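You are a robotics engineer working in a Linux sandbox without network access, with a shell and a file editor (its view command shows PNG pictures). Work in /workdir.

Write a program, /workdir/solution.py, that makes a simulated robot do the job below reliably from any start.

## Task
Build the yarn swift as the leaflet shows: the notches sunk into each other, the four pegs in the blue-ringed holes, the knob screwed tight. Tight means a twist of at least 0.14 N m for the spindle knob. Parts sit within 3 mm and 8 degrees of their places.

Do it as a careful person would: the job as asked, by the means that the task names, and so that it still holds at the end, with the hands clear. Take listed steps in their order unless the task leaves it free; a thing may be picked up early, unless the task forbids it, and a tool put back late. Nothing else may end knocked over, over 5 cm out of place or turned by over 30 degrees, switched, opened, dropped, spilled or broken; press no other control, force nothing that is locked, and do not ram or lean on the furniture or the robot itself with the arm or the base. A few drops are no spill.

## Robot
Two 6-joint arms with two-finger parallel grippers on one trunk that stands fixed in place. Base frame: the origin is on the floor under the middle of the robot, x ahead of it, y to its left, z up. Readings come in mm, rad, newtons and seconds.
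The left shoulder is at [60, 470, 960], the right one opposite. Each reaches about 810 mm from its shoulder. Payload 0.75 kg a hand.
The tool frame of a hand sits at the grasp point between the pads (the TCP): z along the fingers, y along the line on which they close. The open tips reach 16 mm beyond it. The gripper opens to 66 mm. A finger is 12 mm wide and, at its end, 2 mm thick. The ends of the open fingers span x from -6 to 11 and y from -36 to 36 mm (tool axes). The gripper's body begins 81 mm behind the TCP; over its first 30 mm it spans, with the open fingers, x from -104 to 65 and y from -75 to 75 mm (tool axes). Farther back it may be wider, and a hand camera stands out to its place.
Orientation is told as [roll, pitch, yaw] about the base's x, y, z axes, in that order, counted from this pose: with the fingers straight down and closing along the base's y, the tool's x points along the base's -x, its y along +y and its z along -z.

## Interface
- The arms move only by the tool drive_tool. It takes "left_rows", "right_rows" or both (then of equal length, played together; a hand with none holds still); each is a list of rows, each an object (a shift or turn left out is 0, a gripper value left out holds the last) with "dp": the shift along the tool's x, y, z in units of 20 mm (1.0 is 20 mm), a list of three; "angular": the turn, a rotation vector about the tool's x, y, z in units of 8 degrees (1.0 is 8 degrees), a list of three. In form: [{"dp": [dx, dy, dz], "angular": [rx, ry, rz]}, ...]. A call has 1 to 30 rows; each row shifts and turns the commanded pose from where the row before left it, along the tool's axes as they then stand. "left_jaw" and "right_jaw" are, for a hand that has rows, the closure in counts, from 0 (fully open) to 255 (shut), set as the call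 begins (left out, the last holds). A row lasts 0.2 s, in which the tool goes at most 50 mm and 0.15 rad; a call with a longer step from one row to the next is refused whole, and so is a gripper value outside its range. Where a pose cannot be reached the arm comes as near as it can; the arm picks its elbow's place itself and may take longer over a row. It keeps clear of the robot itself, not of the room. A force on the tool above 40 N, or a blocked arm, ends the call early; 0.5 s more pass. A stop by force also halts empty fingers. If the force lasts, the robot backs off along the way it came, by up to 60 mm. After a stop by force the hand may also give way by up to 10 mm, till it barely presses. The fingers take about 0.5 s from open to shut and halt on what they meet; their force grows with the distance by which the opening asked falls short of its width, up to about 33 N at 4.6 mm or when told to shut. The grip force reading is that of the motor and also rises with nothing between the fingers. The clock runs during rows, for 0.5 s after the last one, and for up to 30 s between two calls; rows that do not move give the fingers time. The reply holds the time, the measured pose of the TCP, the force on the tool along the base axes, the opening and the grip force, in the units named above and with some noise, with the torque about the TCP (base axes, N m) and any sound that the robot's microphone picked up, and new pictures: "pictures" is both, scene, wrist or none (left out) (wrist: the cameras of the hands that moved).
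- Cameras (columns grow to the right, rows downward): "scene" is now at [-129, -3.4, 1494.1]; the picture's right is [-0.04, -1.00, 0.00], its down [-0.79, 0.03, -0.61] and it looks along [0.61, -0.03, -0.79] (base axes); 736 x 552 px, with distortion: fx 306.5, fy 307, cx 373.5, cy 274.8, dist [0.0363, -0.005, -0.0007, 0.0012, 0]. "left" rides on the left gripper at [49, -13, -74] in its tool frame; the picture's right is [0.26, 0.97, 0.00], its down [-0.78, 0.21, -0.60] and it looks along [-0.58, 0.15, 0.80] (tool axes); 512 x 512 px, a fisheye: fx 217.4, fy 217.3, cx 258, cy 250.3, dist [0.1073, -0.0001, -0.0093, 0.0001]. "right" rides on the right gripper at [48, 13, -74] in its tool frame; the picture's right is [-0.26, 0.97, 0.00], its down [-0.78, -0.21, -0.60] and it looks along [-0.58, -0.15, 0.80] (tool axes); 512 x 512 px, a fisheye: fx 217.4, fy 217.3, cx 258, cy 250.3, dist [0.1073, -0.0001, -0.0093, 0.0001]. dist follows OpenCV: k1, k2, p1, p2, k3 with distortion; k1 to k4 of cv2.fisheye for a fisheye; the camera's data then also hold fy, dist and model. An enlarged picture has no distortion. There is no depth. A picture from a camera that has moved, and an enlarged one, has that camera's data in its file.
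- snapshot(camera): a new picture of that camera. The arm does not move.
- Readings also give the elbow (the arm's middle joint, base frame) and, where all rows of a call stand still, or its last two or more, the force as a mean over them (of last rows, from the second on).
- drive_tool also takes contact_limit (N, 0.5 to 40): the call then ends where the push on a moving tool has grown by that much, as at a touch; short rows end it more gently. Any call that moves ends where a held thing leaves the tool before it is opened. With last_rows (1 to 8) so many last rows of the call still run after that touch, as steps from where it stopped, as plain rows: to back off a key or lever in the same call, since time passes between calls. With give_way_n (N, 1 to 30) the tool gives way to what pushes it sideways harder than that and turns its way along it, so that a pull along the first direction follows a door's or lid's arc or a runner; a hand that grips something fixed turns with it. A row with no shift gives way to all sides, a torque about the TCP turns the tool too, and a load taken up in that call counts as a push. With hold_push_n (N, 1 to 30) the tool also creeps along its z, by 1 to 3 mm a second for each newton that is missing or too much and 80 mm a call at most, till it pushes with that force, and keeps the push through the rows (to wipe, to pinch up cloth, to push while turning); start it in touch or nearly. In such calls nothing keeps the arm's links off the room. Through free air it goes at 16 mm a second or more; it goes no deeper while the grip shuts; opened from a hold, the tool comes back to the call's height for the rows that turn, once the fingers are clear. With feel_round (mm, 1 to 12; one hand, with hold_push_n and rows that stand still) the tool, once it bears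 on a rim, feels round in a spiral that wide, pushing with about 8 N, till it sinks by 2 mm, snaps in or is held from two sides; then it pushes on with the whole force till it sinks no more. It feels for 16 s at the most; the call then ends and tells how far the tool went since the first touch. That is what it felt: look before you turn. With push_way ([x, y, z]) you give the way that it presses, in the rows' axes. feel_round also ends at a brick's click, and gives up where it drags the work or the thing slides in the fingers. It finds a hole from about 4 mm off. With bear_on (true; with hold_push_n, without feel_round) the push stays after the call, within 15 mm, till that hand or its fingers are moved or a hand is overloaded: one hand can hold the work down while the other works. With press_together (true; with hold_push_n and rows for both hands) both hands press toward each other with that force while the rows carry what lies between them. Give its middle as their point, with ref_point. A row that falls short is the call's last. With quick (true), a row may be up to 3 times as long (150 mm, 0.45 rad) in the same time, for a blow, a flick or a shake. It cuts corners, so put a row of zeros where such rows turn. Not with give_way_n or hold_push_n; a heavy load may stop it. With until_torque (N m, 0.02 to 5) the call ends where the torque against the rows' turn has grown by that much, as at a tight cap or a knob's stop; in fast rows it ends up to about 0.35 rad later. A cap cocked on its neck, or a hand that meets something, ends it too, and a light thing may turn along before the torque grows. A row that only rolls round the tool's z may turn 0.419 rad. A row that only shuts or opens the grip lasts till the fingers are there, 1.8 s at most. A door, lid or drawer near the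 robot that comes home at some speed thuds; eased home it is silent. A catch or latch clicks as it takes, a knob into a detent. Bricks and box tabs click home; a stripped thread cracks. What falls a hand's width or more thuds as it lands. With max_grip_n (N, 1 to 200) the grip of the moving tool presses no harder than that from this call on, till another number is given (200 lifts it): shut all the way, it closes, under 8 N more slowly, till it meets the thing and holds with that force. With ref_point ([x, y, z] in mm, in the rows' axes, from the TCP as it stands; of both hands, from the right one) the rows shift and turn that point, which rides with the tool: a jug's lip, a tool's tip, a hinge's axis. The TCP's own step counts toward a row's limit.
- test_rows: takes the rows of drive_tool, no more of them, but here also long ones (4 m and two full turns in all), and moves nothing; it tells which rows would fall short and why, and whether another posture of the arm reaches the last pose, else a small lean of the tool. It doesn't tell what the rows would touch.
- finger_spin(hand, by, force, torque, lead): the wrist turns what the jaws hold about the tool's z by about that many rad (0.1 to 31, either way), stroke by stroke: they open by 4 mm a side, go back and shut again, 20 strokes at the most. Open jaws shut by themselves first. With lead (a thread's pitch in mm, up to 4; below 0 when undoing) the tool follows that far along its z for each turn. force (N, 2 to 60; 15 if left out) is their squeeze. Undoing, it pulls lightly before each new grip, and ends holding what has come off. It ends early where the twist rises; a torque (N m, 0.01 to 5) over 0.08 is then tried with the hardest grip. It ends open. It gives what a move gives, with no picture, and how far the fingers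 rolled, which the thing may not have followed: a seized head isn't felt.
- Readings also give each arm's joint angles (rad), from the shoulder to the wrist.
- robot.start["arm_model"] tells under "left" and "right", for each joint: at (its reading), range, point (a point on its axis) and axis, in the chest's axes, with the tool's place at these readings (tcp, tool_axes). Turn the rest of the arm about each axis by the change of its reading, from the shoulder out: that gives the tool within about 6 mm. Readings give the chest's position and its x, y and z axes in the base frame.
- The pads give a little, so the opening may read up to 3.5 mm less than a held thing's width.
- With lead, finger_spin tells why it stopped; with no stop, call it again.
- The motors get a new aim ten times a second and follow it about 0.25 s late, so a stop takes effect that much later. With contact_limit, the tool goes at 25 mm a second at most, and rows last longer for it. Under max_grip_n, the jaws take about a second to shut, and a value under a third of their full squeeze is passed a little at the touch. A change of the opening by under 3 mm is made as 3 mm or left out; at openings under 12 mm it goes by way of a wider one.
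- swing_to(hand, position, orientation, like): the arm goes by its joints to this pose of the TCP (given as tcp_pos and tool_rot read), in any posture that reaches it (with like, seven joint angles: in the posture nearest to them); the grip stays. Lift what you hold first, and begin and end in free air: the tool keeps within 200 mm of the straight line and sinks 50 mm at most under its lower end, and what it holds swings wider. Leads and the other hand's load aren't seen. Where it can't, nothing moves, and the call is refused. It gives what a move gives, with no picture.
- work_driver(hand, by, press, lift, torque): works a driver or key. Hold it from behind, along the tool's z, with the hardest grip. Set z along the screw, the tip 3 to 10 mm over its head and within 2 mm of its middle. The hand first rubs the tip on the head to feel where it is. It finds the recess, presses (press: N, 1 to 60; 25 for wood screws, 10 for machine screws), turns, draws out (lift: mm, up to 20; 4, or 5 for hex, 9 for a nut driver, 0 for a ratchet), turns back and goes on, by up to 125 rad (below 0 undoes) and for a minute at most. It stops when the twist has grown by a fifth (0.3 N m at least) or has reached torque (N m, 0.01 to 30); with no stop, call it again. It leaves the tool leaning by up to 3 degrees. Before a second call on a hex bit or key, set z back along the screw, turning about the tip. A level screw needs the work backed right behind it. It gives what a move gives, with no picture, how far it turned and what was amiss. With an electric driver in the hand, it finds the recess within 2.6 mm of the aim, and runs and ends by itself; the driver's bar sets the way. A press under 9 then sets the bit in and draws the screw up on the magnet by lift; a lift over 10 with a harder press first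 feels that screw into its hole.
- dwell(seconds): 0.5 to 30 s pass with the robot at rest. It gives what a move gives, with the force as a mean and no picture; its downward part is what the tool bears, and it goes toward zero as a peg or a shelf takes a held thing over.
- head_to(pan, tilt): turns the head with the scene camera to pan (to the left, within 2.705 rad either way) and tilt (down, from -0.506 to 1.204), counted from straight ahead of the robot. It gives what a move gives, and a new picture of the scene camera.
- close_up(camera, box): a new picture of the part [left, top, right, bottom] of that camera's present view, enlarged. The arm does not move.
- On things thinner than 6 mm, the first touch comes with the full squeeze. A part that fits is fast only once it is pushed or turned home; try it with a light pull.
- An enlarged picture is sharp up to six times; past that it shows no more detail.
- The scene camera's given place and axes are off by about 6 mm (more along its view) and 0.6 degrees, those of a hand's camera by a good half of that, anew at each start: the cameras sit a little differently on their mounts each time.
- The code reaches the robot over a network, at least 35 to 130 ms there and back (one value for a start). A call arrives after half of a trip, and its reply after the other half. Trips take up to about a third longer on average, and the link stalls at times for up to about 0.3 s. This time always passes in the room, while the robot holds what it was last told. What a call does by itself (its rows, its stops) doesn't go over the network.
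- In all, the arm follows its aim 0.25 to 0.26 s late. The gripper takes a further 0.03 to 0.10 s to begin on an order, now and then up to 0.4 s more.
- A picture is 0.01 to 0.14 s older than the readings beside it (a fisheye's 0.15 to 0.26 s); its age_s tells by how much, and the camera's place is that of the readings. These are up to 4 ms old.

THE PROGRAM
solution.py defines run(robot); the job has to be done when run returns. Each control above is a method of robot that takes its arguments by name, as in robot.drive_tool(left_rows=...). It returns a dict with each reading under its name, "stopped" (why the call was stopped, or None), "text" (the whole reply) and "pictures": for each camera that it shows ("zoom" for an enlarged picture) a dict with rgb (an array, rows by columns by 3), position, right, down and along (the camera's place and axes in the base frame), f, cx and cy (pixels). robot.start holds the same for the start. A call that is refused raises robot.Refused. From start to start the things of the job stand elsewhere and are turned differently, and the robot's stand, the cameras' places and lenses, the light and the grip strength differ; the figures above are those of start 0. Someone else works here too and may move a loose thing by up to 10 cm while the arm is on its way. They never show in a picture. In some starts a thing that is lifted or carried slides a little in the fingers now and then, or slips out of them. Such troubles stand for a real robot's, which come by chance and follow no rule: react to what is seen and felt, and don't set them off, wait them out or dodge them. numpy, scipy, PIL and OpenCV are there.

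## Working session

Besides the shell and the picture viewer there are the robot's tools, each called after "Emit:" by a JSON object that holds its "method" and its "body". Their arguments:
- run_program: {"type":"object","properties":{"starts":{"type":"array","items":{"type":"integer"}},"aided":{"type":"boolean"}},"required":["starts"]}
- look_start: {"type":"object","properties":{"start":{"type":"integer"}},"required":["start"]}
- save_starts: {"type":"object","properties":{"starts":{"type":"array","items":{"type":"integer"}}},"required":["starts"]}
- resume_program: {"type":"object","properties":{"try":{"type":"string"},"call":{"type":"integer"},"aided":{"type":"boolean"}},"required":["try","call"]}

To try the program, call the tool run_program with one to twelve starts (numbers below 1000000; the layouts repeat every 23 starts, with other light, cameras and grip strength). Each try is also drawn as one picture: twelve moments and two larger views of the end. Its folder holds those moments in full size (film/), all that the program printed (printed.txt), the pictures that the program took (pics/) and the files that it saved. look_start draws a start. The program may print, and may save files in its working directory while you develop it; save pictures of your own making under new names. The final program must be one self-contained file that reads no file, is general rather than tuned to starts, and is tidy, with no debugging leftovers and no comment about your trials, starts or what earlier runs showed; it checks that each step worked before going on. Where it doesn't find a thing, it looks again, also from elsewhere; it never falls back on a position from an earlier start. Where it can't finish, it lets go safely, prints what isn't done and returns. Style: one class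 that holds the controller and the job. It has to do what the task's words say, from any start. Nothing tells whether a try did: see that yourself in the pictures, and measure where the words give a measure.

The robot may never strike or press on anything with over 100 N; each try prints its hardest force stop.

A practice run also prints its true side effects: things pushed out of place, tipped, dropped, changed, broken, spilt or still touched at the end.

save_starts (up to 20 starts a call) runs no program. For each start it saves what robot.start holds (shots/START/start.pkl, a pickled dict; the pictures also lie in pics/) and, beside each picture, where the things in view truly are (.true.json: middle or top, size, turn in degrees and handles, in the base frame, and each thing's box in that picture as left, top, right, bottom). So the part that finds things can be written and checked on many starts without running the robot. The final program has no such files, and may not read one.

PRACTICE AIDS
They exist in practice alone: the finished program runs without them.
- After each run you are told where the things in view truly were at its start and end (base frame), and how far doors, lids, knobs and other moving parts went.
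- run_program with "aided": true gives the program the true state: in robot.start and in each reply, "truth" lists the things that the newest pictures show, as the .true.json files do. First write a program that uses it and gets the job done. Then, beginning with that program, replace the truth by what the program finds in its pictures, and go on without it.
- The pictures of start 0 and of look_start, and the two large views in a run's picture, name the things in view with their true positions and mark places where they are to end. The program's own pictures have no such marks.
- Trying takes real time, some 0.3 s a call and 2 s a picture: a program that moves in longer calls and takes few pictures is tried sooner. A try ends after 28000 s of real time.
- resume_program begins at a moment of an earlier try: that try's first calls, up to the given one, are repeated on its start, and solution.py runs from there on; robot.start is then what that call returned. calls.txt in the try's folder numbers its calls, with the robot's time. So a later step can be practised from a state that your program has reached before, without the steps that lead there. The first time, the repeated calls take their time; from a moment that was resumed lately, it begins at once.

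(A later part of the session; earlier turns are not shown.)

```bash
cd /workdir; cat src/e_job.py
```

```text
# ---------------------------------------------------------------- the job

STROKE = 1.5 * np.pi
SNUG, TIGHT = 0.1, 0.24
PATIENCE = 6

# Where to aim, try after try, when a part catches: x and y at a hole, the yaw in degrees at a notch.
PROBES = [(0, 0, 0), (0, 0, 0), (1.5, 0, 0.8), (-1.5, 0, -0.8), (0, 1.5, 0), (0, -1.5, 1.5), (0, 0, -1.5),
          (2, 2, 0.5), (-2, -2, -0.5), (-2, 2, 2.2), (2, -2, -2.2), (0, 0, 0)]

# From where the left hand looks over the table: x, y, heading and lean in degrees. The right hand mirrors it.
VIEWPOINTS = [(430, 330, -20, 0), (400, 140, -100, 0), (480, 250, -20, 25), (400, 430, 70, 0)]


class Setback(Exception):
    """A step has not worked; it may be tried again after a new look at the table."""


class SwiftBuilder:
    """Keeps a model of the table true to the pictures, and moves the arms to build the swift."""

    def __init__(self, robot):
        self.robot = robot
        self.arms = [make_arm(robot.start, side) for side in SIDES]
        self.parts = kit()
        self.foot, self.block = self.parts['long foot'], self.parts['block']
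        self.missing, self.done = set(self.parts), set()
        self.head = frame('head')
        self.stand = frame('stand', [box('unknown', -300, 182, -640, 640, 780, 837)])
        self.leaflet = frame('leaflet', [box('unknown', 0, 200, -205, 205, 0, 60),
                                         box('unknown', 15, 190, -205, 205, 60, 140),
                                         box('unknown', 40, 160, -205, 205, 140, 270)])
        self.leaflet.pose = flat(2000, 0, TABLE)
        self.table = self.site = None
        self.note(robot.start)

    # ------------------------------------------------------------ moving

    def note(self, reply):
        for arm in self.arms:
            arm.joints, arm.gap = solve(arm, read_pose(reply, arm.side)), reply[arm.side + '_finger_gap']
            arm.hand.pose = true_pose(arm, arm.joints)
            for blade, sign in zip(arm.fingers, (1, -1)):
                blade.pose = rigid((0, sign * arm.gap / 2, 0))
        return reply

    def lead(self, arm, commands, gap=None, **options):
        """Sends the arm through these joint commands. Tells whether it was stopped."""
        poses = [chain(arm, arm.command)[0]]
        for command in commands:
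            only_rolls = np.abs(command - arm.command)[:5].max() < 1e-9
            poses += between(poses[-1], chain(arm, command)[0], 45, 0.4 if only_rolls else 0.14)
            arm.command = command
        rows = rows_through(poses) + [{}] * (2 if gap is None else 4)
        if gap is not None:
            options[arm.side + '_jaw'] = int(np.clip((FULL_GAP - gap) * 255 / FULL_GAP, 0, 255))
            arm.shut = gap == 0
        for first in range(0, len(rows), 30):
            reply = self.note(self.robot.drive_tool(**{arm.side + '_rows': rows[first:first + 30]}, **options))
            if reply['stopped']:
                self.anchor(arm)
                break
        if arm.held and arm.gap < width_of(arm.held) - 6:
            part, arm.held = arm.held, None
            part.parent, part.pose = arm.source
            self.missing.add(part.name)
            raise Setback(f'the {part.name} has slipped out of the fingers')
        return bool(reply['stopped'])

    def anchor(self, arm):
        """Tells the arm by numbers to stay where it is, so that all later rows start from a known command."""
        arm.command = command_for(arm, arm.joints, 0)
        pose = chain(arm, arm.command)[0]
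        angles = Rotation.from_matrix(pose[:3, :3] @ TOOL_DOWN).as_euler('xyz')
        self.note(self.robot.swing_to(hand=arm.side, position=pose[:3, 3].tolist(), orientation=angles.tolist()))
        arm.lag_doubt[:, 0, 0] += 0.005 ** 2

    def drive(self, arm, path, gap=None, free=True):
        """Leads the arm through these joint readings, allowing for its droop and its joints' friction."""
        before, last, way, commands = arm.joints, arm.joints, np.zeros(6), []
        for joints in path:
            moves = np.abs(joints - last) > 0.001
            way, last = np.where(moves, np.sign(joints - last), way), np.where(moves, joints, last)
            commands.append(command_for(arm, joints, way))
        if self.lead(arm, commands, gap):
            raise Setback(f'the {arm.side} hand was stopped on its way')
        if free:
            learn_lags(arm, before, way)

    def move(self, arm, goal, step=15.0, free=True):
        """A straight move of the tool to a true pose; free tells that it is not meant to touch anything."""
        self.drive(arm, [readings_for(arm, pose) for pose in between(arm.hand.pose, goal, step)], free=free)

    def rise(self, arm, height, **options):
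        self.move(arm, moved(arm.hand.pose, height * UP), **options)

    def settle(self, arm, goal, point=PINCH, tolerance=1.3):
        """Repeats a move till this point of the tool is where the goal puts it."""
        for _ in range(3):
            miss = (carry(arm.hand.pose, point) - carry(goal, point)) * (1, 1, 0.5)
            if np.linalg.norm(miss) < tolerance and np.linalg.norm(turn_of(inverse(goal) @ arm.hand.pose)) < 0.02:
                break
            self.move(arm, goal)

    def set_gap(self, arm, gap):
        self.lead(arm, [], gap)

    def things(self, *but):
        """The parts whose places are known, without these and what they carry."""
        but += tuple(self.parts[name] for name in self.missing)
        return [part for part in self.parts.values() if not any(carries(node, part) for node in but)]

    def holder(self, part):
        return next((arm for arm in self.arms if arm.held is part), None)

    def other(self, arm):
        return self.arms[arm is self.arms[0]]

    def clearance(self, arm, poses, gap):
        """How much room the whole arm and what it holds have at each of these tool poses."""
        balls = finger_balls(gap)
        if arm.held:
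            balls = np.vstack([balls, spread_balls(arm.held.pose[None], part_balls(arm.held))[0]])
        balls = np.hstack([spread_balls(poses, balls), arm_balls(arm, poses)])
        distance = room(balls, self.things(arm.hand) + [self.stand, self.leaflet])
        return np.minimum(np.minimum(distance, (balls[..., 2] - balls[..., 3]).min(1) - TABLE), self.apart(arm, balls))

    def apart(self, arm, balls):
        """How far each set of balls keeps from the other arm, less a margin."""
        other = self.other(arm)
        pose = other.hand.pose[None]
        least = np.full(balls.shape[:2], np.inf)
        for *centre, radius in np.hstack([arm_balls(other, pose), spread_balls(pose, finger_balls(other.gap)[8::2])])[0]:
            least = np.minimum(least, np.linalg.norm(balls[..., :3] - centre, axis=2) - balls[..., 3] - radius)
        return least.min(1) - 10

    def travel(self, arm, goal, gap=None):
        """Takes the tool to a pose in free air, by the lowest way that keeps clear of everything."""
        start, widest, best = arm.hand.pose, max(arm.gap, gap or 0), (-np.inf, None)
        low = min(start[2, 3], goal[2, 3])
        for height in low + np.array([0, 25, 50, 75, 100, 130, 160, 200, 250, 300]):
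            raised = [moved(pose, max(height - pose[2, 3], 0) * UP) for pose in (start, goal)]
            ends = [np.clip(readings_for(arm, pose), arm.lowest, arm.highest) for pose in raised]
            path = [readings_for(arm, pose) for pose in between(start, raised[0], 20)]
            path += list(np.linspace(*ends, int(np.max(np.abs(ends[1] - ends[0]) / JOINT_PACE)) + 2))
            path += [readings_for(arm, pose) for pose in between(raised[1], goal, 20)]
            path = np.clip(path, arm.lowest, arm.highest)
            poses = np.array([true_pose(arm, joints) for joints in path])
            distance = self.clearance(arm, poses, widest)
            away = [np.linalg.norm(poses[:, :2, 3] - end[:2, 3], axis=1) + 150 * np.abs(path - joints)[:, 3:].max(1)
                    for end, joints in zip((start, goal), ends)]
            wanted = np.minimum(np.minimum(distance[0] + 0.4 * away[0], distance[-1] + 0.4 * away[1]) - 4, 20)
            spare = np.min(distance - wanted)
            best = max(best, (spare, path), key=lambda option: option[0])
            if spare >= 0:
                break
        if best[0] < -12:
            raise Setback(f'there is no free way for the {arm.side} hand')
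        self.drive(arm, best[1], gap)

    def park(self, arm):
        goal = tool_pose((230, SIDES[arm.side] * 660, 1000), SIDES[arm.side] * 45 * DEG)
        if np.linalg.norm(arm.hand.pose[:3, 3] - goal[:3, 3]) > 40 and not arm.held:
            self.travel(arm, goal)

    # ------------------------------------------------------------ seeing

    def scenery(self):
        hands = [node for arm in self.arms for node in arm.fingers + [arm.hand]]
        return self.things() + [self.stand, self.leaflet] + hands

    def play(self, part):
        """How far a part may have gone since it was last seen, as a covariance in its own axes."""
        if self.holder(part):
            return doubt_of(2, 2, 0.04, 0.04 if is_bar(part) else 0.001)
        if part.parent is None:
            return sliding(part, 2)
        return doubt_of(0.3, 0.2, 0.005, {'lower arm': 0.05, 'upper arm': 0.01, 'short foot': 0.01}.get(part.name, 0))

    def scene_picture(self):
        for arm in self.arms:
            self.park(arm)
        wide = self.note(self.robot.head_to(pan=0, tilt=0.9))['pictures']['scene']
        tiles = []
        for span in ((-780, -230), (-270, 270), (230, 780)):
            corners = [(x, y, z) for x, z in ((210, TABLE), (780, TABLE + 60)) for y in span]
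            pixels = project(wide, carry(inverse(given_pose(wide)), corners))[0]
            edges = np.clip(np.r_[pixels.min(0), pixels.max(0)], 0, wide['rgb'].shape[1::-1] * 2)
            tiles.append(self.robot.close_up(camera='scene', box=edges.round().tolist())['pictures']['zoom'])
        if self.table is None:
            self.head.pose = given_pose(wide)
        return develop(stitch(tiles), self.head)

    def snapshot(self, arm):
        return develop(self.robot.snapshot(camera=arm.side)['pictures'][arm.side], arm.camera)

    def find_table(self, picture):
        """The table's outline and the place of the leaflet."""
        look, seen, green = plan_view(picture, TABLE)
        self.table = cv2.convexHull(GRID[largest(green)][:, :2].astype(np.float32))
        paper = seen & ~green & (likeness(look, 'nylon') > 0.3) & self.on_table(GRID) & (GRID[..., 0] > 450)
        paper = largest(cv2.morphologyEx(paper.astype(np.uint8), cv2.MORPH_OPEN, np.ones((5, 5))))
        columns = np.flatnonzero(paper.any(0))
        if len(columns) * CELL < 200:
            return
        front = GRID[paper.argmax(0)[columns], columns]
        lines = [(slope, np.median(front[:, 0] - slope * front[:, 1])) for slope in np.arange(-0.7, 0.7, 0.01)]
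        slope, x = min(lines, key=lambda line: np.minimum(np.abs(front[:, 0] - np.polyval(line, front[:, 1])), 10).sum())
        y = np.mean(np.percentile(front[np.abs(front[:, 0] - x - slope * front[:, 1]) < 8, 1], (0, 100)))
        self.leaflet.pose = flat(x + slope * y, y, TABLE, -np.arctan(slope))

    def on_table(self, points, margin=0.0):
        corners = self.table[:, 0].astype(float)
        inward = unit(np.roll(corners, -1, 0) - corners)[:, ::-1] * (-1, 1)
        return (np.asarray(points)[..., :2] @ inward.T - (inward * corners).sum(1)).min(-1) > margin

    def locate(self, picture, part):
        """Fits a part, with all it carries, to a picture, starting near its place in the model.

        Returns the share of its borders that were found, and how many were expected."""
        bodies, is_long = self.scenery(), (part.high - part.low).max() > 100
        if self.holder(part):
            slides = spread(rigid(PINCH), (14, 2), 0, (14, 2), 0, (0.4, 0.04), 0)
            poses, doubt = [slide @ rigid(-PINCH) @ part.pose for slide in slides], self.play(part)
        elif part.parent is None:
            level = flat(*part.pose[:3, 3], yaw_of(part.pose) if tilt_of(part.pose) < 1 else 0)
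            slides = spread(level, (45 if is_bar(part) else 9, 3), (9, 3), 0, 0, 0, (0.05, 0.025) if is_long else 0)
            poses, doubt = [slide @ inverse(level) @ part.pose for slide in slides], sliding(part, 6)
        elif part.name == 'lower arm' and part.name in self.done:
            poses, doubt = spread(part.pose, 0, 0, 0, 0, 0, (1.56, 0.02)), self.play(part)
        else:
            poses = spread(part.pose, 0, 0, (21, 1.5), 0, 0, (0.6, 0.03) if is_bar(part) else 0)
            doubt = doubt_of(1, 3, 0.03, 0.03 * is_bar(part))
        search(picture, bodies, part, poses)
        tally = fit([picture], bodies, [(part, doubt)], (6, 3, 2))[0]
        count, found = sum(tally[body.name] for body in self.things() if carries(part, body))
        return found / max(count, 15), count

    def places_for(self, picture, part):
        """Where a missing part may be, by the picture's colours: (score, parent, pose)."""
        places = [(0.7, part.parent, part.pose)] if part.pose[2, 3] or part.parent else []
        if part.name == self.next_step() and part.name in SEATS:
            places.append((0.7, self.parts[SEATS[part.name][0]], SEATS[part.name][1]))
        eye = world(picture['camera'])[:3, 3]
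        for rest, (length, width, height) in rests_of(part):
            look, seen, _ = plan_view(picture, TABLE + height / 2)
            chance = likeness(look, list(LOOKS)[part.solids[0].material]) * seen
            chance *= picture['camera'] is not self.head or self.on_table(GRID, -10)
            cells = chance > 0.1
            chance[cells] *= trace(self.scenery(), eye, unit(GRID[cells] + (TABLE + height / 2) * UP - eye))[2] < 0
            yaws = (0,) if part is not self.foot and tilt_of(rest) < 1 else np.arange(2 if length > 50 else 12) * np.pi / (
                1 if length > 50 else 6)
            for score, place in patches(chance, length, width, 3):
                for level in (place @ flat(0, 0, TABLE, yaw) for yaw in yaws):
                    places.append((score, None, level @ rest))
                    raised = perch(level, length, eye, self.things())
                    if raised[2, 3] > TABLE + 4 and tilt_of(raised) < 0.45:
                        places.append((score - 0.05, None, raised @ rest))
        return places

    def seek(self, picture):
        """Looks for the missing parts all over a picture."""
        for name in [name for name in SEEK_ORDER if name in self.missing]:
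            part = self.parts[name]
            if part.parent is not None and part.parent.name in self.missing or self.block.name in self.missing and is_stick(part):
                continue
            best = (0.0, part.parent, part.pose)
            places = self.places_for(picture, part)
            self.missing.remove(name)
            for score, part.parent, part.pose in places:
                match = self.locate(picture, part)[0]
                if match > 0.6:
                    best = max(best, (match + score - 0.2 * (tilt_of(part.pose) > 1), part.parent, part.pose),
                               key=lambda option: option[0])
            score, part.parent, part.pose = best
            if not score:
                self.missing.add(name)
            elif part is self.block and self.parts['post'].parent is None and 'post' in self.missing:
                self.find_sticks(picture)
                return self.seek(picture)

    def find_sticks(self, picture):
        """Finds which holes of the block hold the pegs and the post."""
        holes = [flat(k * BLOCK_PITCH, 0, 8) for k in range(-2, 3)]
        shafts = np.array([carry(self.block.pose @ hole, np.outer(np.arange(30, 90, 5), UP)) for hole in holes])
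        look = looks_of(sample(picture['balanced'], project(picture, carry(inverse(world(picture['camera'])), shafts))[0]))
        red = likeness(look, 'red').mean(1).argmax()
        for stick, hole in zip(filter(is_stick, self.parts.values()), [holes.pop(red)] + holes):
            stick.parent, stick.pose = self.block, hole
            self.missing.discard(stick.name)

    def survey(self):
        """Checks with the scene camera that every part is where the model has it, and looks for those that are not."""
        picture = self.scene_picture()
        if self.table is None:
            self.find_table(picture)
            self.seek(picture)
        if 'lower arm' in self.done and self.foot.name not in self.missing:
            self.follow_arms(picture)
        free = [(part, sliding(part, 8) if part.parent is None else self.play(part)) for part in self.things()]
        priors = [part.pose for part, _ in free]
        tally = fit([picture], self.scenery(), [(self.head, doubt_of(5, 7, 0.01, 0.01))] + free, (6, 3, 2, 2))[0]
        for (part, _), prior in zip(free, priors):
            count, found = tally[part.name]
            if found < 0.55 * count - 4 and not self.holder(part):
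                part.pose = prior
                if part.parent is None or is_stick(part):
                    self.missing.add(part.name)
        self.seek(picture)
        return picture

    def follow_arms(self, picture):
        """Finds how far the mounted arms have swung about the spindle."""
        cross = self.parts['lower arm']
        before = cross.pose
        cross.pose = flat(0, 0, before[2, 3], yaw_of(cross.pose if self.locate(picture, cross)[0] > 0.5 else before))

    def look(self, arm, loose=None, picture=None):
        """Fits the hand and the parts to a picture of its camera and learns the arm's errors from it.

        loose is a part that may have moved more than usual. Returns, per part, the share of its borders found."""
        picture = picture or self.snapshot(arm)
        keep = np.r_[np.ones(24), np.full(6, error_terms(arm, arm.joints)[4])]
        arm.errors, arm.seen_at = arm.errors * keep.reshape(5, 6), arm.joints
        arm.doubt = arm.doubt * np.outer(keep, keep) + np.diag((1.03 - keep ** 2) * (np.arange(30) >= 24)
                                                              * ERROR_SIGMAS.ravel() ** 2)
        arm.hand.pose = expected = true_pose(arm, arm.joints)
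        slopes, bodies = error_slopes(arm), self.scenery()
        doubt = slopes @ arm.doubt @ slopes.T
        free = [(arm.hand, doubt)] + [(part, sliding(part, 4.5) if part is loose else self.play(part))
                                      for part in self.things()]
        priors = [arm.hold if node is arm.held else node.pose for node, _ in free]
        if np.trace(doubt[3:, 3:]) > 0.03 ** 2:
            turns = spread(np.eye(4), 0, 0, 0, (0.18, 0.02), (0.18, 0.02), (0.15, 0.03))
            search(picture, bodies, arm.hand, [expected @ arm.camera.pose @ turn @ inverse(arm.camera.pose)
                                               for turn in turns], 4)
        tally, covariance = fit([picture], bodies, free, (14, 7, 3, 2), priors)
        shares = {name: found / max(count, 10) for name, (count, found) in tally.items()}
        count, found = sum((tally[part.name] for part in self.things(arm.hand)), np.zeros(2))
        agrees = found > 0.5 * count + 10
        for (node, _), prior in zip(free[1:], priors[1:]):
            unseen = shares[node.name] < 0.4 and not any(child.parent is node for child in self.things())
            if unseen or not (agrees or node is arm.held):
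                node.pose = prior
        if agrees:
            gain = arm.doubt @ slopes.T @ np.linalg.inv(doubt)
            arm.errors = arm.errors + (gain @ twist_of(inverse(expected) @ arm.hand.pose)).reshape(5, 6)
            arm.doubt = arm.doubt - gain @ (doubt - covariance[:6, :6]) @ gain.T
        arm.hand.pose = true_pose(arm, arm.joints)
        if arm.held:
            self.follow_slide(arm, picture, shares[arm.held.name])
        return shares

    def follow_slide(self, arm, picture, share):
        """Takes the held part's place in the fingers anew if it has slid."""
        part, fitted = arm.held, arm.held.pose
        wary, gain = (0.99, 0.015) if is_stick(part) else (0.6, 0.1)
        if share < wary and self.locate(picture, part)[0] < max(share + gain, 0.5):
            part.pose = fitted
        slide = twist_of(inverse(rigid(PINCH)) @ part.pose @ inverse(arm.hold) @ rigid(PINCH))
        if np.linalg.norm(slide / (2.5, 2.5, 2.5, 0.045, 0.045, 0.045)) > 1:
            arm.hold = part.pose

    def look_at(self, arm, part):
        """A look that has to show this part, which may have been pushed a little."""
        picture = self.snapshot(arm)
        if self.look(arm, lineage(part)[-1], picture).get(part.name, 0) < 0.45:
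            if part.parent is None and part is not self.foot:
                self.missing.add(part.name)
                self.seek(picture)
            raise Setback(f'the {part.name} is not where it was')

    def look_around(self, arm):
        """Learns how the camera sits on the hand and how the arm errs, and looks for missing parts from close by."""
        sign, mount = SIDES[arm.side], doubt_of(4, 4, 0.005, 0.005)
        self.park(self.other(arm))
        for x, y, heading, lean in VIEWPOINTS:
            self.travel(arm, tool_pose((x, sign * y, 940), sign * heading * DEG, lean * DEG), FULL_GAP)
            picture, before = self.snapshot(arm), arm.camera.pose
            if np.trace(mount) > 9:
                search(picture, arm.fingers, arm.camera,
                       [moved(arm.mount, shift) for shift in itertools.product(np.arange(-12, 13, 1.5), repeat=3)])
            tally, covariance = fit([picture], arm.fingers, [(arm.camera, mount)], (5, 3, 2), [before])
            if tally['finger'][1] > 0.6 * tally['finger'][0]:
                mount = covariance
            else:
                arm.camera.pose = before
            self.look(arm, picture=picture)
            self.seek(picture)

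    def sits(self, picture, part):
        """Whether a part is seen on its seat; if so the model puts it right there, else where it is seen."""
        seat = part.pose
        share, count = self.locate(picture, part)
        off = inverse(seat) @ part.pose
        if count < 15 or share > 0.45 and off[2, 3] < 2.8 and tilt_of(off) < 6 * DEG:
            part.pose = flat(*seat[:3, 3], yaw_of(part.pose if part.name == 'lower arm' and count >= 15 else seat))
            return True
        if share <= 0.45:
            part.pose = seat
        return False
```

```bash
cd /workdir; cat src/f_job.py
```

```text
    # ------------------------------------------------------------ planning

    def effort(self, arm, poses, part, gap):
        """How awkward and how cramped each tool pose is while the hand takes or leaves this part."""
        _, first, copies = np.unique(poses.round(3).reshape(-1, 16) + 0.0, return_index=True, return_inverse=True, axis=0)
        poses = poses[first]
        cost = strain(arm, poses)
        rows = np.flatnonzero(np.isfinite(cost))
        if len(rows):
            bodies = self.things(part, arm.hand) + [self.stand, self.leaflet]
            hand = arm_balls(arm, poses[rows])
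            distance = np.minimum(room(hand, bodies), (hand[..., 2] - hand[..., 3]).min(1) - TABLE)
            cost[rows] += crowding(distance - 3, 20)
            cost[rows] += crowding(room(spread_balls(poses[rows], finger_balls(gap)), bodies, 10) + 1.5, 10)
        return cost[copies.ravel()]

    def plan(self, part, seat, to_mount=False):
        """The best hand and grip for taking a part to a seat, with the turn of the seat that suits."""
        best, turns, holder = SimpleNamespace(cost=np.inf), turns_of(part), self.holder(part)
        for arm in [holder] if holder else self.arms:
            grips, cost = inverse(part.pose)[None], np.zeros(1)
            if not holder:
                grips, cost = grips_of(part, to_mount)
                poses = world(part) @ grips
                cost = cost + self.effort(arm, poses, part, width_of(part) + 9)
                cost += crowding(room(arm_balls(arm, poses), [part]), 10)
                grips, cost = grips[np.isfinite(cost)], cost[np.isfinite(cost)]
            if not len(grips):
                continue
            poses = moved((seat @ turns @ grips[:, None]).reshape(-1, 4, 4), to_mount * drop_of(part) * UP)
            total = cost[:, None] + self.effort(arm, poses, part, width_of(part) + 6).reshape(len(grips), -1)
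            total = with_twist(total) if is_peg(part) else total
            g, t = np.unravel_index(total.argmin(), total.shape)
            if total[g, t] < best.cost:
                best = SimpleNamespace(cost=total[g, t], arm=arm, grip=grips[g], turn=turns[t])
        return best

    def hardship(self, arm, places):
        """How badly each of these places of the held part suits the arm."""
        poses = moved(places @ inverse(arm.held.pose), (drop_of(arm.held) + 3) * UP)
        if arm.held.name == 'knob':
            return np.abs(solve(arm, poses)[:, 5] + STROKE / 2)
        return np.minimum(self.effort(arm, poses, arm.held, arm.gap + 6), 50) + np.minimum(strain(arm, poses), 500)

    def best_turn(self, arm, seat):
        turns = turns_of(arm.held)
        cost = self.hardship(arm, seat @ turns)
        return turns[(with_twist(cost) if is_peg(arm.held) else cost).argmin()]

    def loose_parts(self):
        return self.things(self.foot, self.block, *(arm.hand for arm in self.arms))

    def reach_cost(self, part, seats):
        """Roughly how hard each of these seats is to reach; a change of hands on the way counts against it."""
        grips, cost = (values[::1 if is_bar(part) else 8] for values in grips_of(part, True))
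        near, far = sorted(self.arms, key=lambda arm: np.linalg.norm(world(part)[:3, 3] - arm.shoulder))
        poses = (seats[:, None] @ grips).reshape(-1, 4, 4)
        near, far = ((strain(arm, poses).reshape(len(seats), -1) + cost).min(1) for arm in (near, far))
        return np.minimum(np.minimum(near, far + 18), 25)

    def choose_site(self):
        """Where the long foot should lie: on the table, in reach of both hands, with little to clear away."""
        sites = flats(np.arange(320, 480, 12), np.arange(-130, 131, 20), np.arange(24) * 15 * DEG)
        sites = np.concatenate([[self.foot.pose], sites])
        cost = np.r_[0, np.full(len(sites) - 1, 2.0)]
        feet, crown = spread_balls(sites, FEET), spread_balls(sites, CROWN)
        cost += 1.5 * (~self.on_table(feet, 18)).sum(1) + 20 * (~self.on_table(feet, -15)).any(1)
        cost += crowding(room(crown, [self.stand], 60) - 12, 40)
        fixed = [part for part in self.things() if carries(self.block, part)] + [self.leaflet]
        cost += crowding(room(feet, fixed, 60) - 12, 40) + crowding(room(crown, fixed, 100) - 25, 70)
        for name in ('peg 1', 'peg 2', 'peg 3', 'peg 4', 'post'):
            cost += (np.maximum(290 - (sites @ place_of(name))[:, 0, 3], 0) / 20) ** 2
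        sites, cost = sites[cost < cost.min() + 15], cost[cost < cost.min() + 15]
        for name in SEATS:
            cost += self.reach_cost(self.parts[name], sites @ place_of(name))
        for part in self.loose_parts():
            cost += in_the_way(part, sites) * (3.0 if is_bar(part) else 2.0)
        options, post = [], self.parts['post']
        for k in np.argsort(cost)[:150]:
            if options and cost[k] > min(options)[0]:
                break
            self.site = sites[k]
            aside = {part.name for part in self.loose_parts() if in_the_way(part, sites[[k]])[0]}
            self.missing |= aside
            moving = 0 if np.array_equal(sites[k], self.foot.pose) else min(self.plan(self.foot, sites[k]).cost / 2, 6)
            options.append((cost[k] + moving + min(self.onward_cost(post, world(post)), 25), k))
            self.missing -= aside
        return sites[min(options)[1]]

    def choose_spot(self, part):
        """A plan to a free spot on the table, clear of the site, from which a part can go on to its seat."""
        spots = flats(np.arange(270, 600, 22), np.arange(-594, 600, 22), np.arange(12) * 15 * DEG if is_bar(part) else [0])
        if part is self.foot:
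            spots = np.concatenate([spots, spots @ flat(0, 0, 0, np.pi)])
        balls = spread_balls(spots, part_balls(part))
        keep = self.on_table(balls, 25).all(1) & (balls[..., 0].min(1) > 250)
        spots, balls = spots[keep], balls[keep]
        cost = crowding(room(balls, self.things(part) + [self.leaflet], 60) - 20, 35)
        if part is not self.foot:
            swift = frame('swift', [rod('unknown', 125 if part.name in ('short foot', 'spacer') else 165, 0, 20),
                                    box('unknown', 0, 200, -18, 18, 0, 20)])
            swift.pose = self.site
            cost += crowding(room(balls, [swift], 60) - 15, 30)
        cost += np.linalg.norm(spots[:, :2, 3] - world(part)[:2, 3], axis=1) / 400
        far = [np.linalg.norm(spots[:, :2, 3] - arm.shoulder[:2], axis=1) for arm in self.arms]
        best = SimpleNamespace(cost=np.inf)
        for reach in (np.min(far, 0), np.max(far, 0) - 60):
            ranking = cost + (np.maximum(reach - 520, 0) / 45) ** 2
            for _ in range(7):
                k = ranking.argmin()
                if not np.isfinite(ranking[k]):
                    break
                alike = np.linalg.norm(spots[:, :2, 3] - spots[k, :2, 3], axis=1) < 70
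                ranking[alike & (np.abs(spots[:, :2, 0] @ spots[k, :2, 0]) > 0.9)] = np.inf
                option = self.plan(part, spots[k])
                if option.cost + cost[k] < best.cost:
                    option.cost += cost[k] + min(self.onward_cost(part, spots[k]), 12)
                    if option.cost < best.cost:
                        best, best.spot = option, spots[k] @ option.turn
        return best

    def onward_cost(self, part, spot):
        """How hard it will be, when its turn has come, to take a part from this spot to its place in the swift."""
        poses = {name: self.site @ place_of(name) for name in STEPS[1:STEPS.index(part.name)]} | {part.name: spot}
        present = self.parts
        self.parts = present | {name: SimpleNamespace(**dict(vars(present[name]), pose=pose, parent=None))
                                for name, pose in poses.items()}
        cost = self.plan(self.parts[part.name], self.site @ place_of(part.name), part is not self.foot).cost
        self.parts = present
        return cost

    def choose_peg(self, part, seat):
        """Lets that peg bear this name which is easiest to take to the seat."""
        pegs = [peg for peg in self.things() if is_peg(peg) and peg.parent is self.block]
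        if part.parent is self.block and part.name not in self.missing:
            easiest = min(pegs, key=lambda peg: self.plan(peg, seat, True).cost)
            part.pose, part.parent, easiest.pose, easiest.parent = easiest.pose, easiest.parent, part.pose, part.parent

    # ------------------------------------------------------------ handling

    def grasp(self, part, plan):
        """Shuts the fingers on a part, by the plan's grip."""
        if not np.isfinite(plan.cost):
            raise Setback(f'no hand can take the {part.name} to its place')
        arm, grip, width = plan.arm, plan.grip, width_of(part)
        self.park(self.other(arm))
        pose, others = world(part) @ grip, self.things(part) + [self.stand, self.leaflet]
        gap = max(width + np.array([9, 13, 18, 24]), key=lambda gap: min(
            room(spread_balls(pose[None], finger_balls(gap)), others)[0], (gap - width) / 2))
        balls = spread_balls(world(part)[None], part_balls(part))[0]
        top = world(part)[2, 3] + 20 if is_bar(part) else (balls[:, 2] + balls[:, 3]).max()
        rise = top - carry(pose, TIPS)[:, 2].min()
        self.travel(arm, moved(pose, (rise + 25) * UP), gap)
        for height in (rise + 6, 0):
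            self.look_at(arm, part)
            goal = moved(world(part) @ grip, height * UP)
            self.move(arm, goal, step=8)
            self.settle(arm, goal)
        self.set_gap(arm, 0)
        if not width - 5 < arm.gap < width + 2:
            raise Setback(f'the fingers missed the {part.name}')

    def take(self, part, plan):
        """Takes a part by the plan's grip, lifts it and sees how it lies in the fingers."""
        if self.holder(part):
            return
        self.grasp(part, plan)
        arm = plan.arm
        arm.source = (part.parent, part.pose)
        attach(part, arm.hand)
        part.pose[1, 3] -= carry(part.pose, carry(plan.grip, PINCH))[1]
        arm.held, arm.hold = part, part.pose
        if is_peg(part) and arm.source[0] is not None and arm.source[0] is not self.block:
            self.twist(arm, world(part))
        self.rise(arm, 30 if is_stick(part) else 20, step=8)
        self.look(arm)

    def release(self, arm, parent):
        part, arm.held = arm.held, None
        self.set_gap(arm, width_of(part) + 12)
        attach(part, parent)

    def set_down(self, arm, spot):
        part = arm.held
        self.travel(arm, moved(spot, 22 * UP) @ inverse(part.pose))
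        self.look(arm)
        self.move(arm, moved(spot, 6 * UP) @ inverse(part.pose), step=8)
        self.move(arm, moved(spot, -1.5 * UP) @ inverse(part.pose), step=4, free=False)
        self.release(arm, None)
        part.pose = moved(spot, (part.pose - spot)[:3, 3] * (1, 1, 0))
        self.rise(arm, 45)
        self.look_at(arm, part)

    def set_aside(self, part):
        plan = self.choose_spot(part)
        self.take(part, plan)
        self.set_down(plan.arm, plan.spot)

    def clear_site(self, margin=0.0, but=None):
        for part in self.loose_parts():
            if part is not but and not is_stick(part) and in_the_way(part, self.site[None], margin)[0]:
                self.set_aside(part)

    def fetch(self, part, seat):
        """Takes a part in a grip that suits its seat, by way of a spot on the table if need be."""
        for _ in range(3):
            plan, holder = self.plan(part, seat, True), self.holder(part)
            if holder and np.isfinite(plan.cost) and not (part.name == 'knob' and off_axis(part)):
                return holder
            if holder and is_stick(part):
                self.put_back(holder)
            elif holder:
                self.set_aside(part)
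            elif not is_stick(part) and (tilt_of(world(part)) > 1 or 9 < plan.cost > self.choose_spot(part).cost):
                self.set_aside(part)
            else:
                self.take(part, plan)
        if not self.holder(part):
            raise Setback(f'no hand has got a good grip on the {part.name}')
        return self.holder(part)

    def put_back(self, arm):
        parent, pose = arm.source
        if parent is None:
            self.set_down(arm, pose)
        else:
            self.lower(arm, parent, pose, SEATS[arm.held.name][2])
            self.release(arm, parent)
            self.rise(arm, 45)

    def twist(self, arm, place):
        """Turns the held peg in its hole by an eighth of a turn, which wedges it if it is free and frees it if not."""
        part, turns = arm.held, np.array([flat(0, 0, 0, sign * np.pi / 4) for sign in (1, -1)])
        arm.hold = part.pose = part.pose @ inverse(turns[self.hardship(arm, place @ turns).argmin()])
        self.move(arm, place @ inverse(part.pose), free=False)

    def wedge(self, arm, parent, seat):
        """Makes the held peg fast in its hole, and swings the arms by it till they stand as the leaflet shows."""
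        sunk, cross = moved(seat, -0.3 * UP), self.parts['lower arm']
        self.move(arm, world(parent) @ sunk @ inverse(arm.held.pose), step=4, free=False)
        self.twist(arm, world(parent) @ sunk)
        for _ in range(12):
            seen = carry(inverse(self.foot.pose), world(arm.held)[:3, 3]), (inverse(self.foot.pose) @ world(parent) @ seat)[:3, 3]
            cross.pose = flat(0, 0, 0, np.arctan2(*seen[0][1::-1]) - np.arctan2(*seen[1][1::-1])) @ cross.pose
            off = wrap(yaw_of(cross.pose) - np.pi / 4, np.pi)
            if abs(off) < 2.5 * DEG:
                break
            cross.pose = flat(0, 0, 0, -np.clip(off, -0.15, 0.15)) @ cross.pose
            self.move(arm, world(parent) @ sunk @ inverse(arm.held.pose), step=6, free=False)

    def lower(self, arm, parent, seat, entry):
        """Lowers the held part over the spindle or into its hole, backing off and aiming anew where it catches."""
        part, offset = arm.held, np.eye(4)
        end = -4.5 if is_peg(part) and parent is not self.block else drop_of(part)

        def goal(height):
            return world(parent) @ moved(seat @ offset, height * UP) @ inverse(part.pose)

        def now():
            return inverse(world(parent) @ seat) @ world(part)

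        def sinks():
            height = now()[2, 3]
            while height > end + 3:
                stride = 6 if is_stick(part) and height > entry - 4 else 9 if height > entry - 16 else 14
                start, target = height, max(height - stride, end - 2)
                self.move(arm, goal(target), step=4, free=False)
                height = now()[2, 3]
                if height > start - 0.35 * (start - target) and height > end + 3:
                    return False
            return True

        self.travel(arm, goal(entry + 20))
        level = entry
        for attempt, (x, y, yaw) in enumerate(PROBES):
            self.look_at(arm, parent if is_peg(part) else lineage(parent)[-1])
            if level < entry - 15:
                offset = flat(*now()[:2, 3], 0, yaw * DEG)
            else:
                offset = flat(x, y, 0) if level > entry - 5 else flat(x / 2, y / 2, 0)
            self.move(arm, goal(level + 4), step=5)
            if not attempt:
                self.look(arm)
            self.settle(arm, goal(level + 4), carry(part.pose, (0, 0, 0)), 0.9)
            if sinks():
                return
            if is_peg(part) and attempt % 2 and now()[2, 3] < entry - 8:
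                self.twist(arm, world(part))
                if sinks():
                    return
            level = entry if is_stick(part) else now()[2, 3]
            self.rise(arm, level + 6 - now()[2, 3], step=5, free=False)
        raise Setback(f'the {part.name} does not go down')

    def press_home(self, arm, part):
        """Presses a notched bar down with the fingertips on both sides of the spindle; tells how high it stays."""
        top = world(part)[2, 3] + part.top

        def above():
            return carry(arm.hand.pose, TIPS)[:, 2].min() - top

        self.rise(arm, 8 + drop_of(part) - above())
        self.set_gap(arm, 19)
        place = moved(arm.hand.pose, -above() * UP)
        for _ in range(4):
            height = above()
            self.move(arm, moved(place, max(height - 16, -7) * UP), step=5, free=False)
            if above() < 2 or above() > height - 2:
                break
        return above()

    def roll(self, arm, angle, pace, **options):
        """Turns the wrist alone to this angle. Tells whether it was stopped."""
        rolls = np.linspace(arm.command[5], angle, int(abs(angle - arm.command[5]) / pace) + 2)[1:]
        return self.lead(arm, [np.r_[arm.command[:5], roll] for roll in rolls], **options)

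    def stroke(self, arm, hub, angle, pace, press, torque):
        """Rolls the wrist while pressing down as if the hand had to go press mm below the hub.

        Tells whether the twist has grown to the given torque."""
        low, high = (command_for(arm, readings_for(arm, moved(hub, -depth * UP)), 0)[:5] for depth in (press, 0))
        self.lead(arm, [np.r_[low, arm.command[5]]])
        if self.roll(arm, angle, pace, until_torque=torque):
            return True
        self.lead(arm, [np.r_[high, arm.command[5]]])
        return False

    def screw_tight(self, arm, knob):
        """Turns the gripped knob down till it is tight. The hand's push keeps the swift from turning along."""
        start = hub = arm.hand.pose
        snug = False
        for _ in range(24):
            if arm.joints[5] > STROKE / 2 - 0.3:
                self.set_gap(arm, width_of(knob) + 12)
                self.roll(arm, -STROKE / 2, 0.38)
                self.look_at(arm, self.foot)
                hub = moved(start, carry(world(knob), (0, 0, 14 + PINCH[2])) - start[:3, 3])
                self.settle(arm, hub, np.zeros(3), 1.5)
                self.set_gap(arm, 0)
                if arm.gap < 25:
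                    self.missing.add(knob.name)
                    raise Setback('the fingers missed the knob')
            before = arm.joints[5]
            if not snug:
                snug = self.stroke(arm, hub, STROKE / 2, 0.25, 17, SNUG)
            elif self.stroke(arm, hub, before + 0.7, 0.04, 24, TIGHT):
                return
            else:
                snug = False
            knob.pose = flat(0, 0, max(knob.pose[2, 3] - (arm.joints[5] - before) / (2 * np.pi), 78))
        raise Setback('the knob does not get tight')

    # ------------------------------------------------------------ the steps

    def get_ready(self):
        for arm in self.arms:
            self.anchor(arm)
        self.survey()
        for arm in self.arms:
            self.look_around(arm)
        self.stand.pose = rigid(np.mean([arm.errors[2, :3] for arm in self.arms], 0))

    def lay_long_foot(self):
        """Lays the long foot where both hands can work on it."""
        for arm in self.arms:
            if arm.held and arm.held is not self.foot:
                self.set_aside(arm.held)
        if not self.holder(self.foot):
            self.site = self.choose_site()
            self.clear_site()
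            for part in self.loose_parts():
                if not is_bar(part) and not is_stick(part) and self.onward_cost(part, part.pose) > 7:
                    self.set_aside(part)
        if np.abs((self.site - world(self.foot))[:3] / (0.05, 0.05, 0.05, 8)).max() > 1:
            if self.plan(self.foot, self.site).cost > 12:
                self.set_aside(self.foot)
            plan = self.plan(self.foot, self.site)
            self.take(self.foot, plan)
            self.set_down(plan.arm, self.site)

    def mount(self, part):
        """Brings a part to its seat and sees that it sits there."""
        parent, seat, entry = SEATS[part.name]
        parent, self.site = self.parts[parent], self.foot.pose
        if is_bar(part) and not self.holder(part):
            self.clear_site(-10, part)
        if is_peg(part):
            self.choose_peg(part, world(parent) @ seat)
        if part.name == 'knob' and part.parent is parent:
            plan = self.plan(part, world(part))
            self.grasp(part, plan)
            arm = plan.arm
        else:
            arm = self.fetch(part, world(parent) @ seat)
            seat = seat @ self.best_turn(arm, world(parent) @ seat)
            self.lower(arm, parent, seat, entry)
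        if is_peg(part):
            self.wedge(arm, parent, seat)
        if part.name == 'knob':
            if arm.held:
                arm.held, part.parent, part.pose = None, parent, moved(seat, drop_of(part) * UP)
            self.screw_tight(arm, part)
            self.set_gap(arm, width_of(part) + 12)
        else:
            self.release(arm, parent)
        part.pose = seat
        if part.name in ('short foot', 'upper arm'):
            self.press_home(arm, part)
        self.rise(arm, 45)
        picture = self.snapshot(arm)
        self.look(arm, self.foot, picture)
        if not self.sits(picture, part):
            raise Setback(f'the {part.name} does not sit in its place')
        if part.name == 'post':
            part.pose = part.pose @ flat(0, 0, 0, eye_turn(picture, part))
            if abs(wrap(yaw_of(part.pose), np.pi)) > 6 * DEG:
                raise Setback('the eye of the post is turned')

    def check(self):
        """With the hands clear, sees that the pegs and the post still stand in their holes."""
        picture = self.survey()
        for part in filter(is_stick, self.parts.values()):
            if part.name in self.missing or not carries(self.foot, part) or not self.sits(picture, part):
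                self.done.discard(part.name)
                raise Setback(f'the {part.name} has left its place')

    def recover(self):
        """Gets the hands clear after a setback and brings the model up to date."""
        for arm in self.arms:
            if arm.shut and not arm.held:
                self.set_gap(arm, arm.gap + 12)
            if arm.hand.pose[2, 3] < 880:
                self.rise(arm, min(900 - arm.hand.pose[2, 3], 110), free=False)
        self.survey()
        for arm in self.arms:
            if self.missing and not any(arm.held for arm in self.arms):
                self.look_around(arm)
        self.done -= {part.name for part in self.parts.values() if is_stick(part) and not carries(self.foot, part)}

    def next_step(self):
        return next((step for step in STEPS if step not in self.done), None)

    def do(self, step):
        needed = [name for name in (step, 'long foot') if name in self.missing]
        if step == 'overview':
            self.get_ready()
        elif needed:
            raise Setback(f'the {needed[0]} is not to be seen')
        elif step == 'long foot':
            self.lay_long_foot()
        elif step == 'final check':
            self.check()
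        else:
            self.mount(self.parts[step])

    def build(self):
        """Takes the steps in their order, each of them again after a setback."""
        setbacks, upset = dict.fromkeys(STEPS, 0), False
        while self.next_step() and setbacks[self.next_step()] < PATIENCE:
            step = self.next_step()
            try:
                if upset:
                    self.recover()
                else:
                    self.do(step)
                    self.done.add(step)
                upset = False
            except (Setback, self.robot.Refused) as setback:
                print(f'{step}: {setback}')
                setbacks[step], upset = setbacks[step] + 1, True
        self.leave()

    def leave(self):
        """Lets go of everything, takes the hands away and tells what is not done."""
        for arm in self.arms:
            try:
                if arm.held:
                    self.put_back(arm)
                elif arm.shut:
                    self.set_gap(arm, arm.gap + 12)
                self.park(arm)
            except (Setback, self.robot.Refused) as setback:
                print(f'The {arm.side} hand is not clear: {setback}')
        undone = [step for step in STEPS if step not in self.done]
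        print('Not done: ' + ', '.join(undone) if undone else 'The swift is built.')


def run(robot):
    SwiftBuilder(robot).build()
```

```bash
cd /workdir; cat dev/exp.py dev/sub.py dev/brief.sh dev/x5.py dev/x8.py dev/x9.py dev/x10.py dev/mont.py; ls runs/045_start94 | head -20; ls runs/045_start94 | wc -l; ls shots | head -50
```

```text
import pickle, time, os, traceback
from PIL import Image
np.set_printoptions(precision=2, suppress=True, linewidth=220)
def overlay(pic,bodies,s=1.5,reach=2):
    e=expected_edges(pic,bodies,narrow=8); off,cl=measure_edges(pic,e,reach)
    im=cv2.resize(pic['rgb'],None,fx=s,fy=s,interpolation=cv2.INTER_CUBIC).copy()
    for p,o,c in zip(e.pixels,off,cl):
        col=(0,255,255) if c>0.2 and abs(o)<1.3 else ((255,0,255) if c>0.2 else (255,0,0))
        cv2.circle(im,tuple(int(round(v)) for v in (p+0.5)*s-0.5),1,col,-1)
    return im
def F(v,n=1): return '['+' '.join(f'{x:.{n}f}' for x in v)+']'
def six(T): return F(twist_of(T)*[1,1,1,57.3,57.3,57.3])
class Spy:
    def __init__(s,robot): s.r=robot; s.n=0; s.start=robot.start; s.Refused=robot.Refused; s.truth=None; s.last=robot.start
    def __getattr__(s,name):
        def call(**k):
            s.n+=1; r=getattr(s.r,name)(**k)
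            if r.get('truth'): s.truth=r['truth']
            if 'left_tcp_pos' in r: s.last=r
            if r.get('stopped') or 'sound' in r.get('text','').lower() or 'heard' in r.get('text','').lower(): log('  !',name,[l[:90] for l in r['text'].split('\n') if not l.startswith(('left_','right_','chest','head','t:','left j','right j'))],'M',r.get('right_moment'),r.get('left_moment'))
            return r
        return call
OUT=None; SPY=None; PICS=True
def log(*a): print(f'[{SPY.n}]',*a,file=OUT,flush=True)
class Dev(SwiftBuilder):
    def look(s,arm,loose=None,picture=None):
        picture=picture or s.snapshot(arm); before=arm.hand.pose; P={p.name:p.pose for p in s.things()}
        r=super().look(arm,loose,picture)
        names=[p.name for p in (loose,arm.held) if p and p.name in P]
        if s.parts['lower arm'].parent is s.foot and 'lower arm' in P: names.append('lower arm')
        log('look',arm.side,'hand',six(inverse(before)@arm.hand.pose),*[f'| {n} {r[n]:.2f} {six(inverse(P[n])@s.parts[n].pose)}' for n in dict.fromkeys(names)],'' if names else {n:round(float(v),2) for n,v in r.items() if v>0})
        if PICS: Image.fromarray(overlay(picture,s.scenery())).save(f'o{SPY.n:03d}.jpg',quality=85)
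        return r
    def locate(s,picture,part):
        p=part.pose; r=super().locate(picture,part)
        if r[0]>0.45 or part.parent is not None: log('  locate',part.name,part.parent and part.parent.name,F(r,2),six(inverse(p)@part.pose),'at',F(world(part)[:3,3],0))
        return r
    def survey(s):
        pic=super().survey(); log('SURVEY missing',s.missing,'cpu',round(time.process_time()))
        if PICS: Image.fromarray(overlay(pic,s.scenery(),1)).save(f's{SPY.n:03d}.jpg',quality=85)
        return pic
    def state(s,arm,tag,goal=None):
        r=SPY.last; h=arm.side
        log(tag,'' if goal is None else F(np.r_[arm.hand.pose[:3,3]-goal[:3,3],turn_of(arm.hand.pose@inverse(goal))*57.3]),'F',F(r[h+'_wrist_force'],0),'gap',arm.gap,*(['h',F((inverse(s.goal())@world(arm.held))[:3,3])] if arm.held and getattr(s,'goal',None) else []))
    def move(s,arm,goal,**k):
        r=super().move(arm,goal,**k); s.state(arm,'  move',goal); return r
    def lower(s,arm,parent,seat,entry):
        s.goal=lambda:world(parent)@seat; n=SPY.n
        try: super().lower(arm,parent,seat,entry)
        finally: s.goal=None; log('LOWERED',SPY.n-n,'calls')
    def travel(s,arm,goal,gap=None):
        super().travel(arm,goal,gap); s.state(arm,'travel',goal)
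    def set_gap(s,arm,gap):
        r=super().set_gap(arm,gap); s.state(arm,'  gap'); return r
    def grasp(s,part,plan):
        if plan.cost<1e9: log('TAKE',part.name,plan.arm.side,'cost',round(plan.cost,1),'at',F(carry(plan.grip,PINCH),0),'z',F(plan.grip[:3,2],2),'cpu',round(time.process_time()))
        super().grasp(part,plan)
    def stroke(s,arm,*a,**k):
        r=super().stroke(arm,*a,**k); log('  stroke',a[1:],'q6',round(arm.joints[5],2),'tcp',F((inverse(world(s.foot))@arm.hand.pose)[:3,3]),'M',SPY.last[arm.side+'_moment'][2],'F',SPY.last[arm.side+'_wrist_force'][2]); return r
    def press_home(s,*a):
        r=super().press_home(*a); log('PRESSED',round(r,1)); return r
    def twist(s,arm,place): log('TWIST'); super().twist(arm,place)
    def follow_slide(s,arm,*a):
        h=arm.hold; super().follow_slide(arm,*a)
        if arm.hold is not h: log('SLIDE',arm.held.name,six(rigid(-PINCH)@arm.hold@inverse(h)@rigid(PINCH)))
    def release(s,arm,parent):
        part=arm.held
        if parent: log('RELEASE',part.name,six(inverse(world(parent)@SEATS[part.name][1])@world(part)))
        super().release(arm,parent)
    def choose_site(s):
        t=time.process_time(); r=super().choose_site(); log('SITE',six(r),'from',six(s.foot.pose),round(time.process_time()-t,1)); return r
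    def choose_spot(s,part,*a):
        t=time.process_time(); r=super().choose_spot(part,*a); log('SPOT',part.name,round(r.cost,1),six(r.spot) if r.cost<1e9 else '',round(time.process_time()-t,1)); return r
    def do(s,step):
        keep(s,f'c{SPY.n}'); log('STEP',step,'t',SPY.last['t'])
        try: super().do(step)
        except Exception as e: log('SETBACK',repr(e)); raise
    def recover(s):
        keep(s,f'c{SPY.n}'); log('RECOVER')
        try: super().recover()
        except Exception as e: log('SETBACK',repr(e)); raise
    def leave(s):
        super().leave(); log('END',[k for k in STEPS if k not in s.done],'t',SPY.last['t'],'cpu',round(time.process_time()),'arms',round(yaw_of(s.parts['lower arm'].pose)/DEG,1))
    def zoom(s,point,size=60):
        w=s.robot.snapshot(camera='scene')['pictures']['scene']; u,v=project(w,carry(inverse(s.head.pose),[point]))[0][0]
        z=s.robot.close_up(camera='scene',box=[u-size,v-size*.75,u+size,v+size*.75])['pictures']['zoom']
        Image.fromarray(z['rgb']).save(f'z{SPY.n:03d}.jpg',quality=92)
def begin(robot):
    global OUT,SPY
    OUT=open('out.txt','w'); SPY=Spy(robot); return Dev(SPY)
def keep(b,name):
    if PICS: pickle.dump({k:v for k,v in b.__dict__.items() if k not in('robot','goal')},open(name+'.pkl','wb'))
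def resume(robot,folder,n):
    global OUT,SPY
    OUT=open('out.txt','w'); SPY=Spy(robot); SPY.n=n; b=Dev.__new__(Dev); b.__dict__.update(pickle.load(open(f'/workdir/runs/{folder}/c{n}.pkl','rb'))); b.robot=SPY
    for name,new in kit().items():
        old=b.parts[name]; old.__dict__.update({k:v for k,v in new.__dict__.items() if k not in('pose','parent')})
    return b
def truth(b,arm,tag,*names):
    r=b.robot.snapshot(camera=arm.side if arm else 'scene')
    log('TRUTH',tag,*[f"| {t['name'][:10]} {F(t['centre'],0)} y{t['yaw']:.0f} t{t['tilt']}" for t in r.get('truth') or [] if any(n in t['name'] for n in names)])
def run(robot):
    begin(robot).build()
import glob
def sub(old,new):
    hits=[f for f in sorted(glob.glob('/workdir/src/[a-z]_*.py')) for _ in range(open(f).read().count(old))]
    assert len(hits)==1,(old,hits)
    s=open(hits[0]).read(); open(hits[0],'w').write(s.replace(old,new))
#!/bin/bash
grep -hE "STEP|SETBACK|SLIDE|TWIST|LOWERED|RELEASE|PRESSED|END|  locate (peg|post)" runs/$1/out.txt | awk '/STEP/{printf "\n%s %s %s %s:", $1,$3,$4,($4=="t"?"":"")} /LOWERED/{printf " L%s",$3} /TWIST/{printf " tw"} /SLIDE/{printf " sl"} /PRESSED/{printf " P%s",$3} /SETBACK/{printf " !!"} /RELEASE/{match($0,/\[[^]]*\]$/); split(substr($0,RSTART+1,RLENGTH-2),a," "); printf " R(%s %s %s)",a[1],a[2],a[3]} /locate/{match($0,/\[[0-9.]+ [0-9.]+\] \[[^]]*\]/); last=substr($0,RSTART,RLENGTH)} /END/{printf "\n%s\n",$0}'
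def pegs(b,tag):
    T=b.robot.snapshot(camera='scene')['truth']
    a=[t for t in T if 'lower' in t['name']][0]; u=[t for t in T if 'upper' in t['name']][0]; f=[t for t in T if 'long' in t['name']][0]
    log('T',tag,'Fz',SPY.last['right_wrist_force'][2],f"foot t{f['tilt']} arm y{a['yaw']:.0f} lo{a['foot_top_z'][1]-808:.0f} up{u['foot_top_z'][1]-808:.0f}",*[f"| z{t['centre'][2]-846:.0f} y{(t['yaw']-a['yaw'])%90:.0f} t{t['tilt']}" for t in T if 'skein' in t['name'] and t['centre'][2]>825])
class Dev(Dev):
    def release(s,arm,parent):
        pegs(s,'before'); super().release(arm,parent); pegs(s,'after')
    def wedge(s,*a):
        pegs(s,'sunk'); super().wedge(*a)
def run(robot):
    t=robot.start['t']
    for folder,n,tt in STATES:
        if abs(tt-t)<1.5: return resume(robot,folder,n).build()
import glob,re
STATES=[(f.split('/')[-2],int(m[1]),float(m[2])) for f in glob.glob('/workdir/runs/035*/out.txt') for m in re.finditer(r'\[(\d+)\] STEP peg 1 t ([\d.]+)',open(f).read())]
def post(b,tag):
    T=b.robot.snapshot(camera='scene')['truth']
    log('P',tag,*[f"| {t['name'][:10]} {F(t['centre'],0)} y{t['yaw']:.0f} t{t['tilt']}" for t in T if 'post' in t['name'] or 'long' in t['name']],'model',round(yaw_of(world(b.parts['post']))/DEG))
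class Dev(Dev):
    def set_gap(s,arm,gap):
        post(s,'before gap'); super().set_gap(arm,gap); post(s,'after gap')
    def move(s,*a,**k):
        super().move(*a,**k); post(s,'move')
def run(robot):
    b=resume(robot,'042_start41',399); b.zoom(world(b.parts['post'])[:3,3]+(0,0,100),30); b.build(); b.zoom(world(b.parts['post'])[:3,3]+(0,0,100),30)
def run(robot):
    resume(robot,'035_start23',158).build()
import sys
from PIL import Image
out=sys.argv[1]; cols=int(sys.argv[2]); sc=float(sys.argv[3]); fs=sys.argv[4:]
ims=[Image.open(f).convert('RGB') for f in fs]
ims=[i.resize((int(i.width*sc),int(i.height*sc)),Image.LANCZOS) for i in ims]
w=max(i.width for i in ims);h=max(i.height for i in ims)
M=Image.new('RGB',(w*cols,h*((len(ims)+cols-1)//cols)))
for k,i in enumerate(ims): M.paste(i,(w*(k%cols),h*(k//cols)))
M.save(out)
c0.pkl
c131.pkl
c135.pkl
c141.pkl
c161.pkl
c183.pkl
c207.pkl
c29.pkl
c294.pkl
c318.pkl
c340.pkl
c367.pkl
c394.pkl
c413.pkl
c64.pkl
c96.pkl
calls.txt
film.png
o013.jpg
o015.jpg
118
0
1
10
11
12
13
14
15
16
17
18
19
2
20
21
22
23
24
25
26
27
28
29
3
30
31
32
33
34
35
36
37
38
39
4
5
6
7
8
9
```

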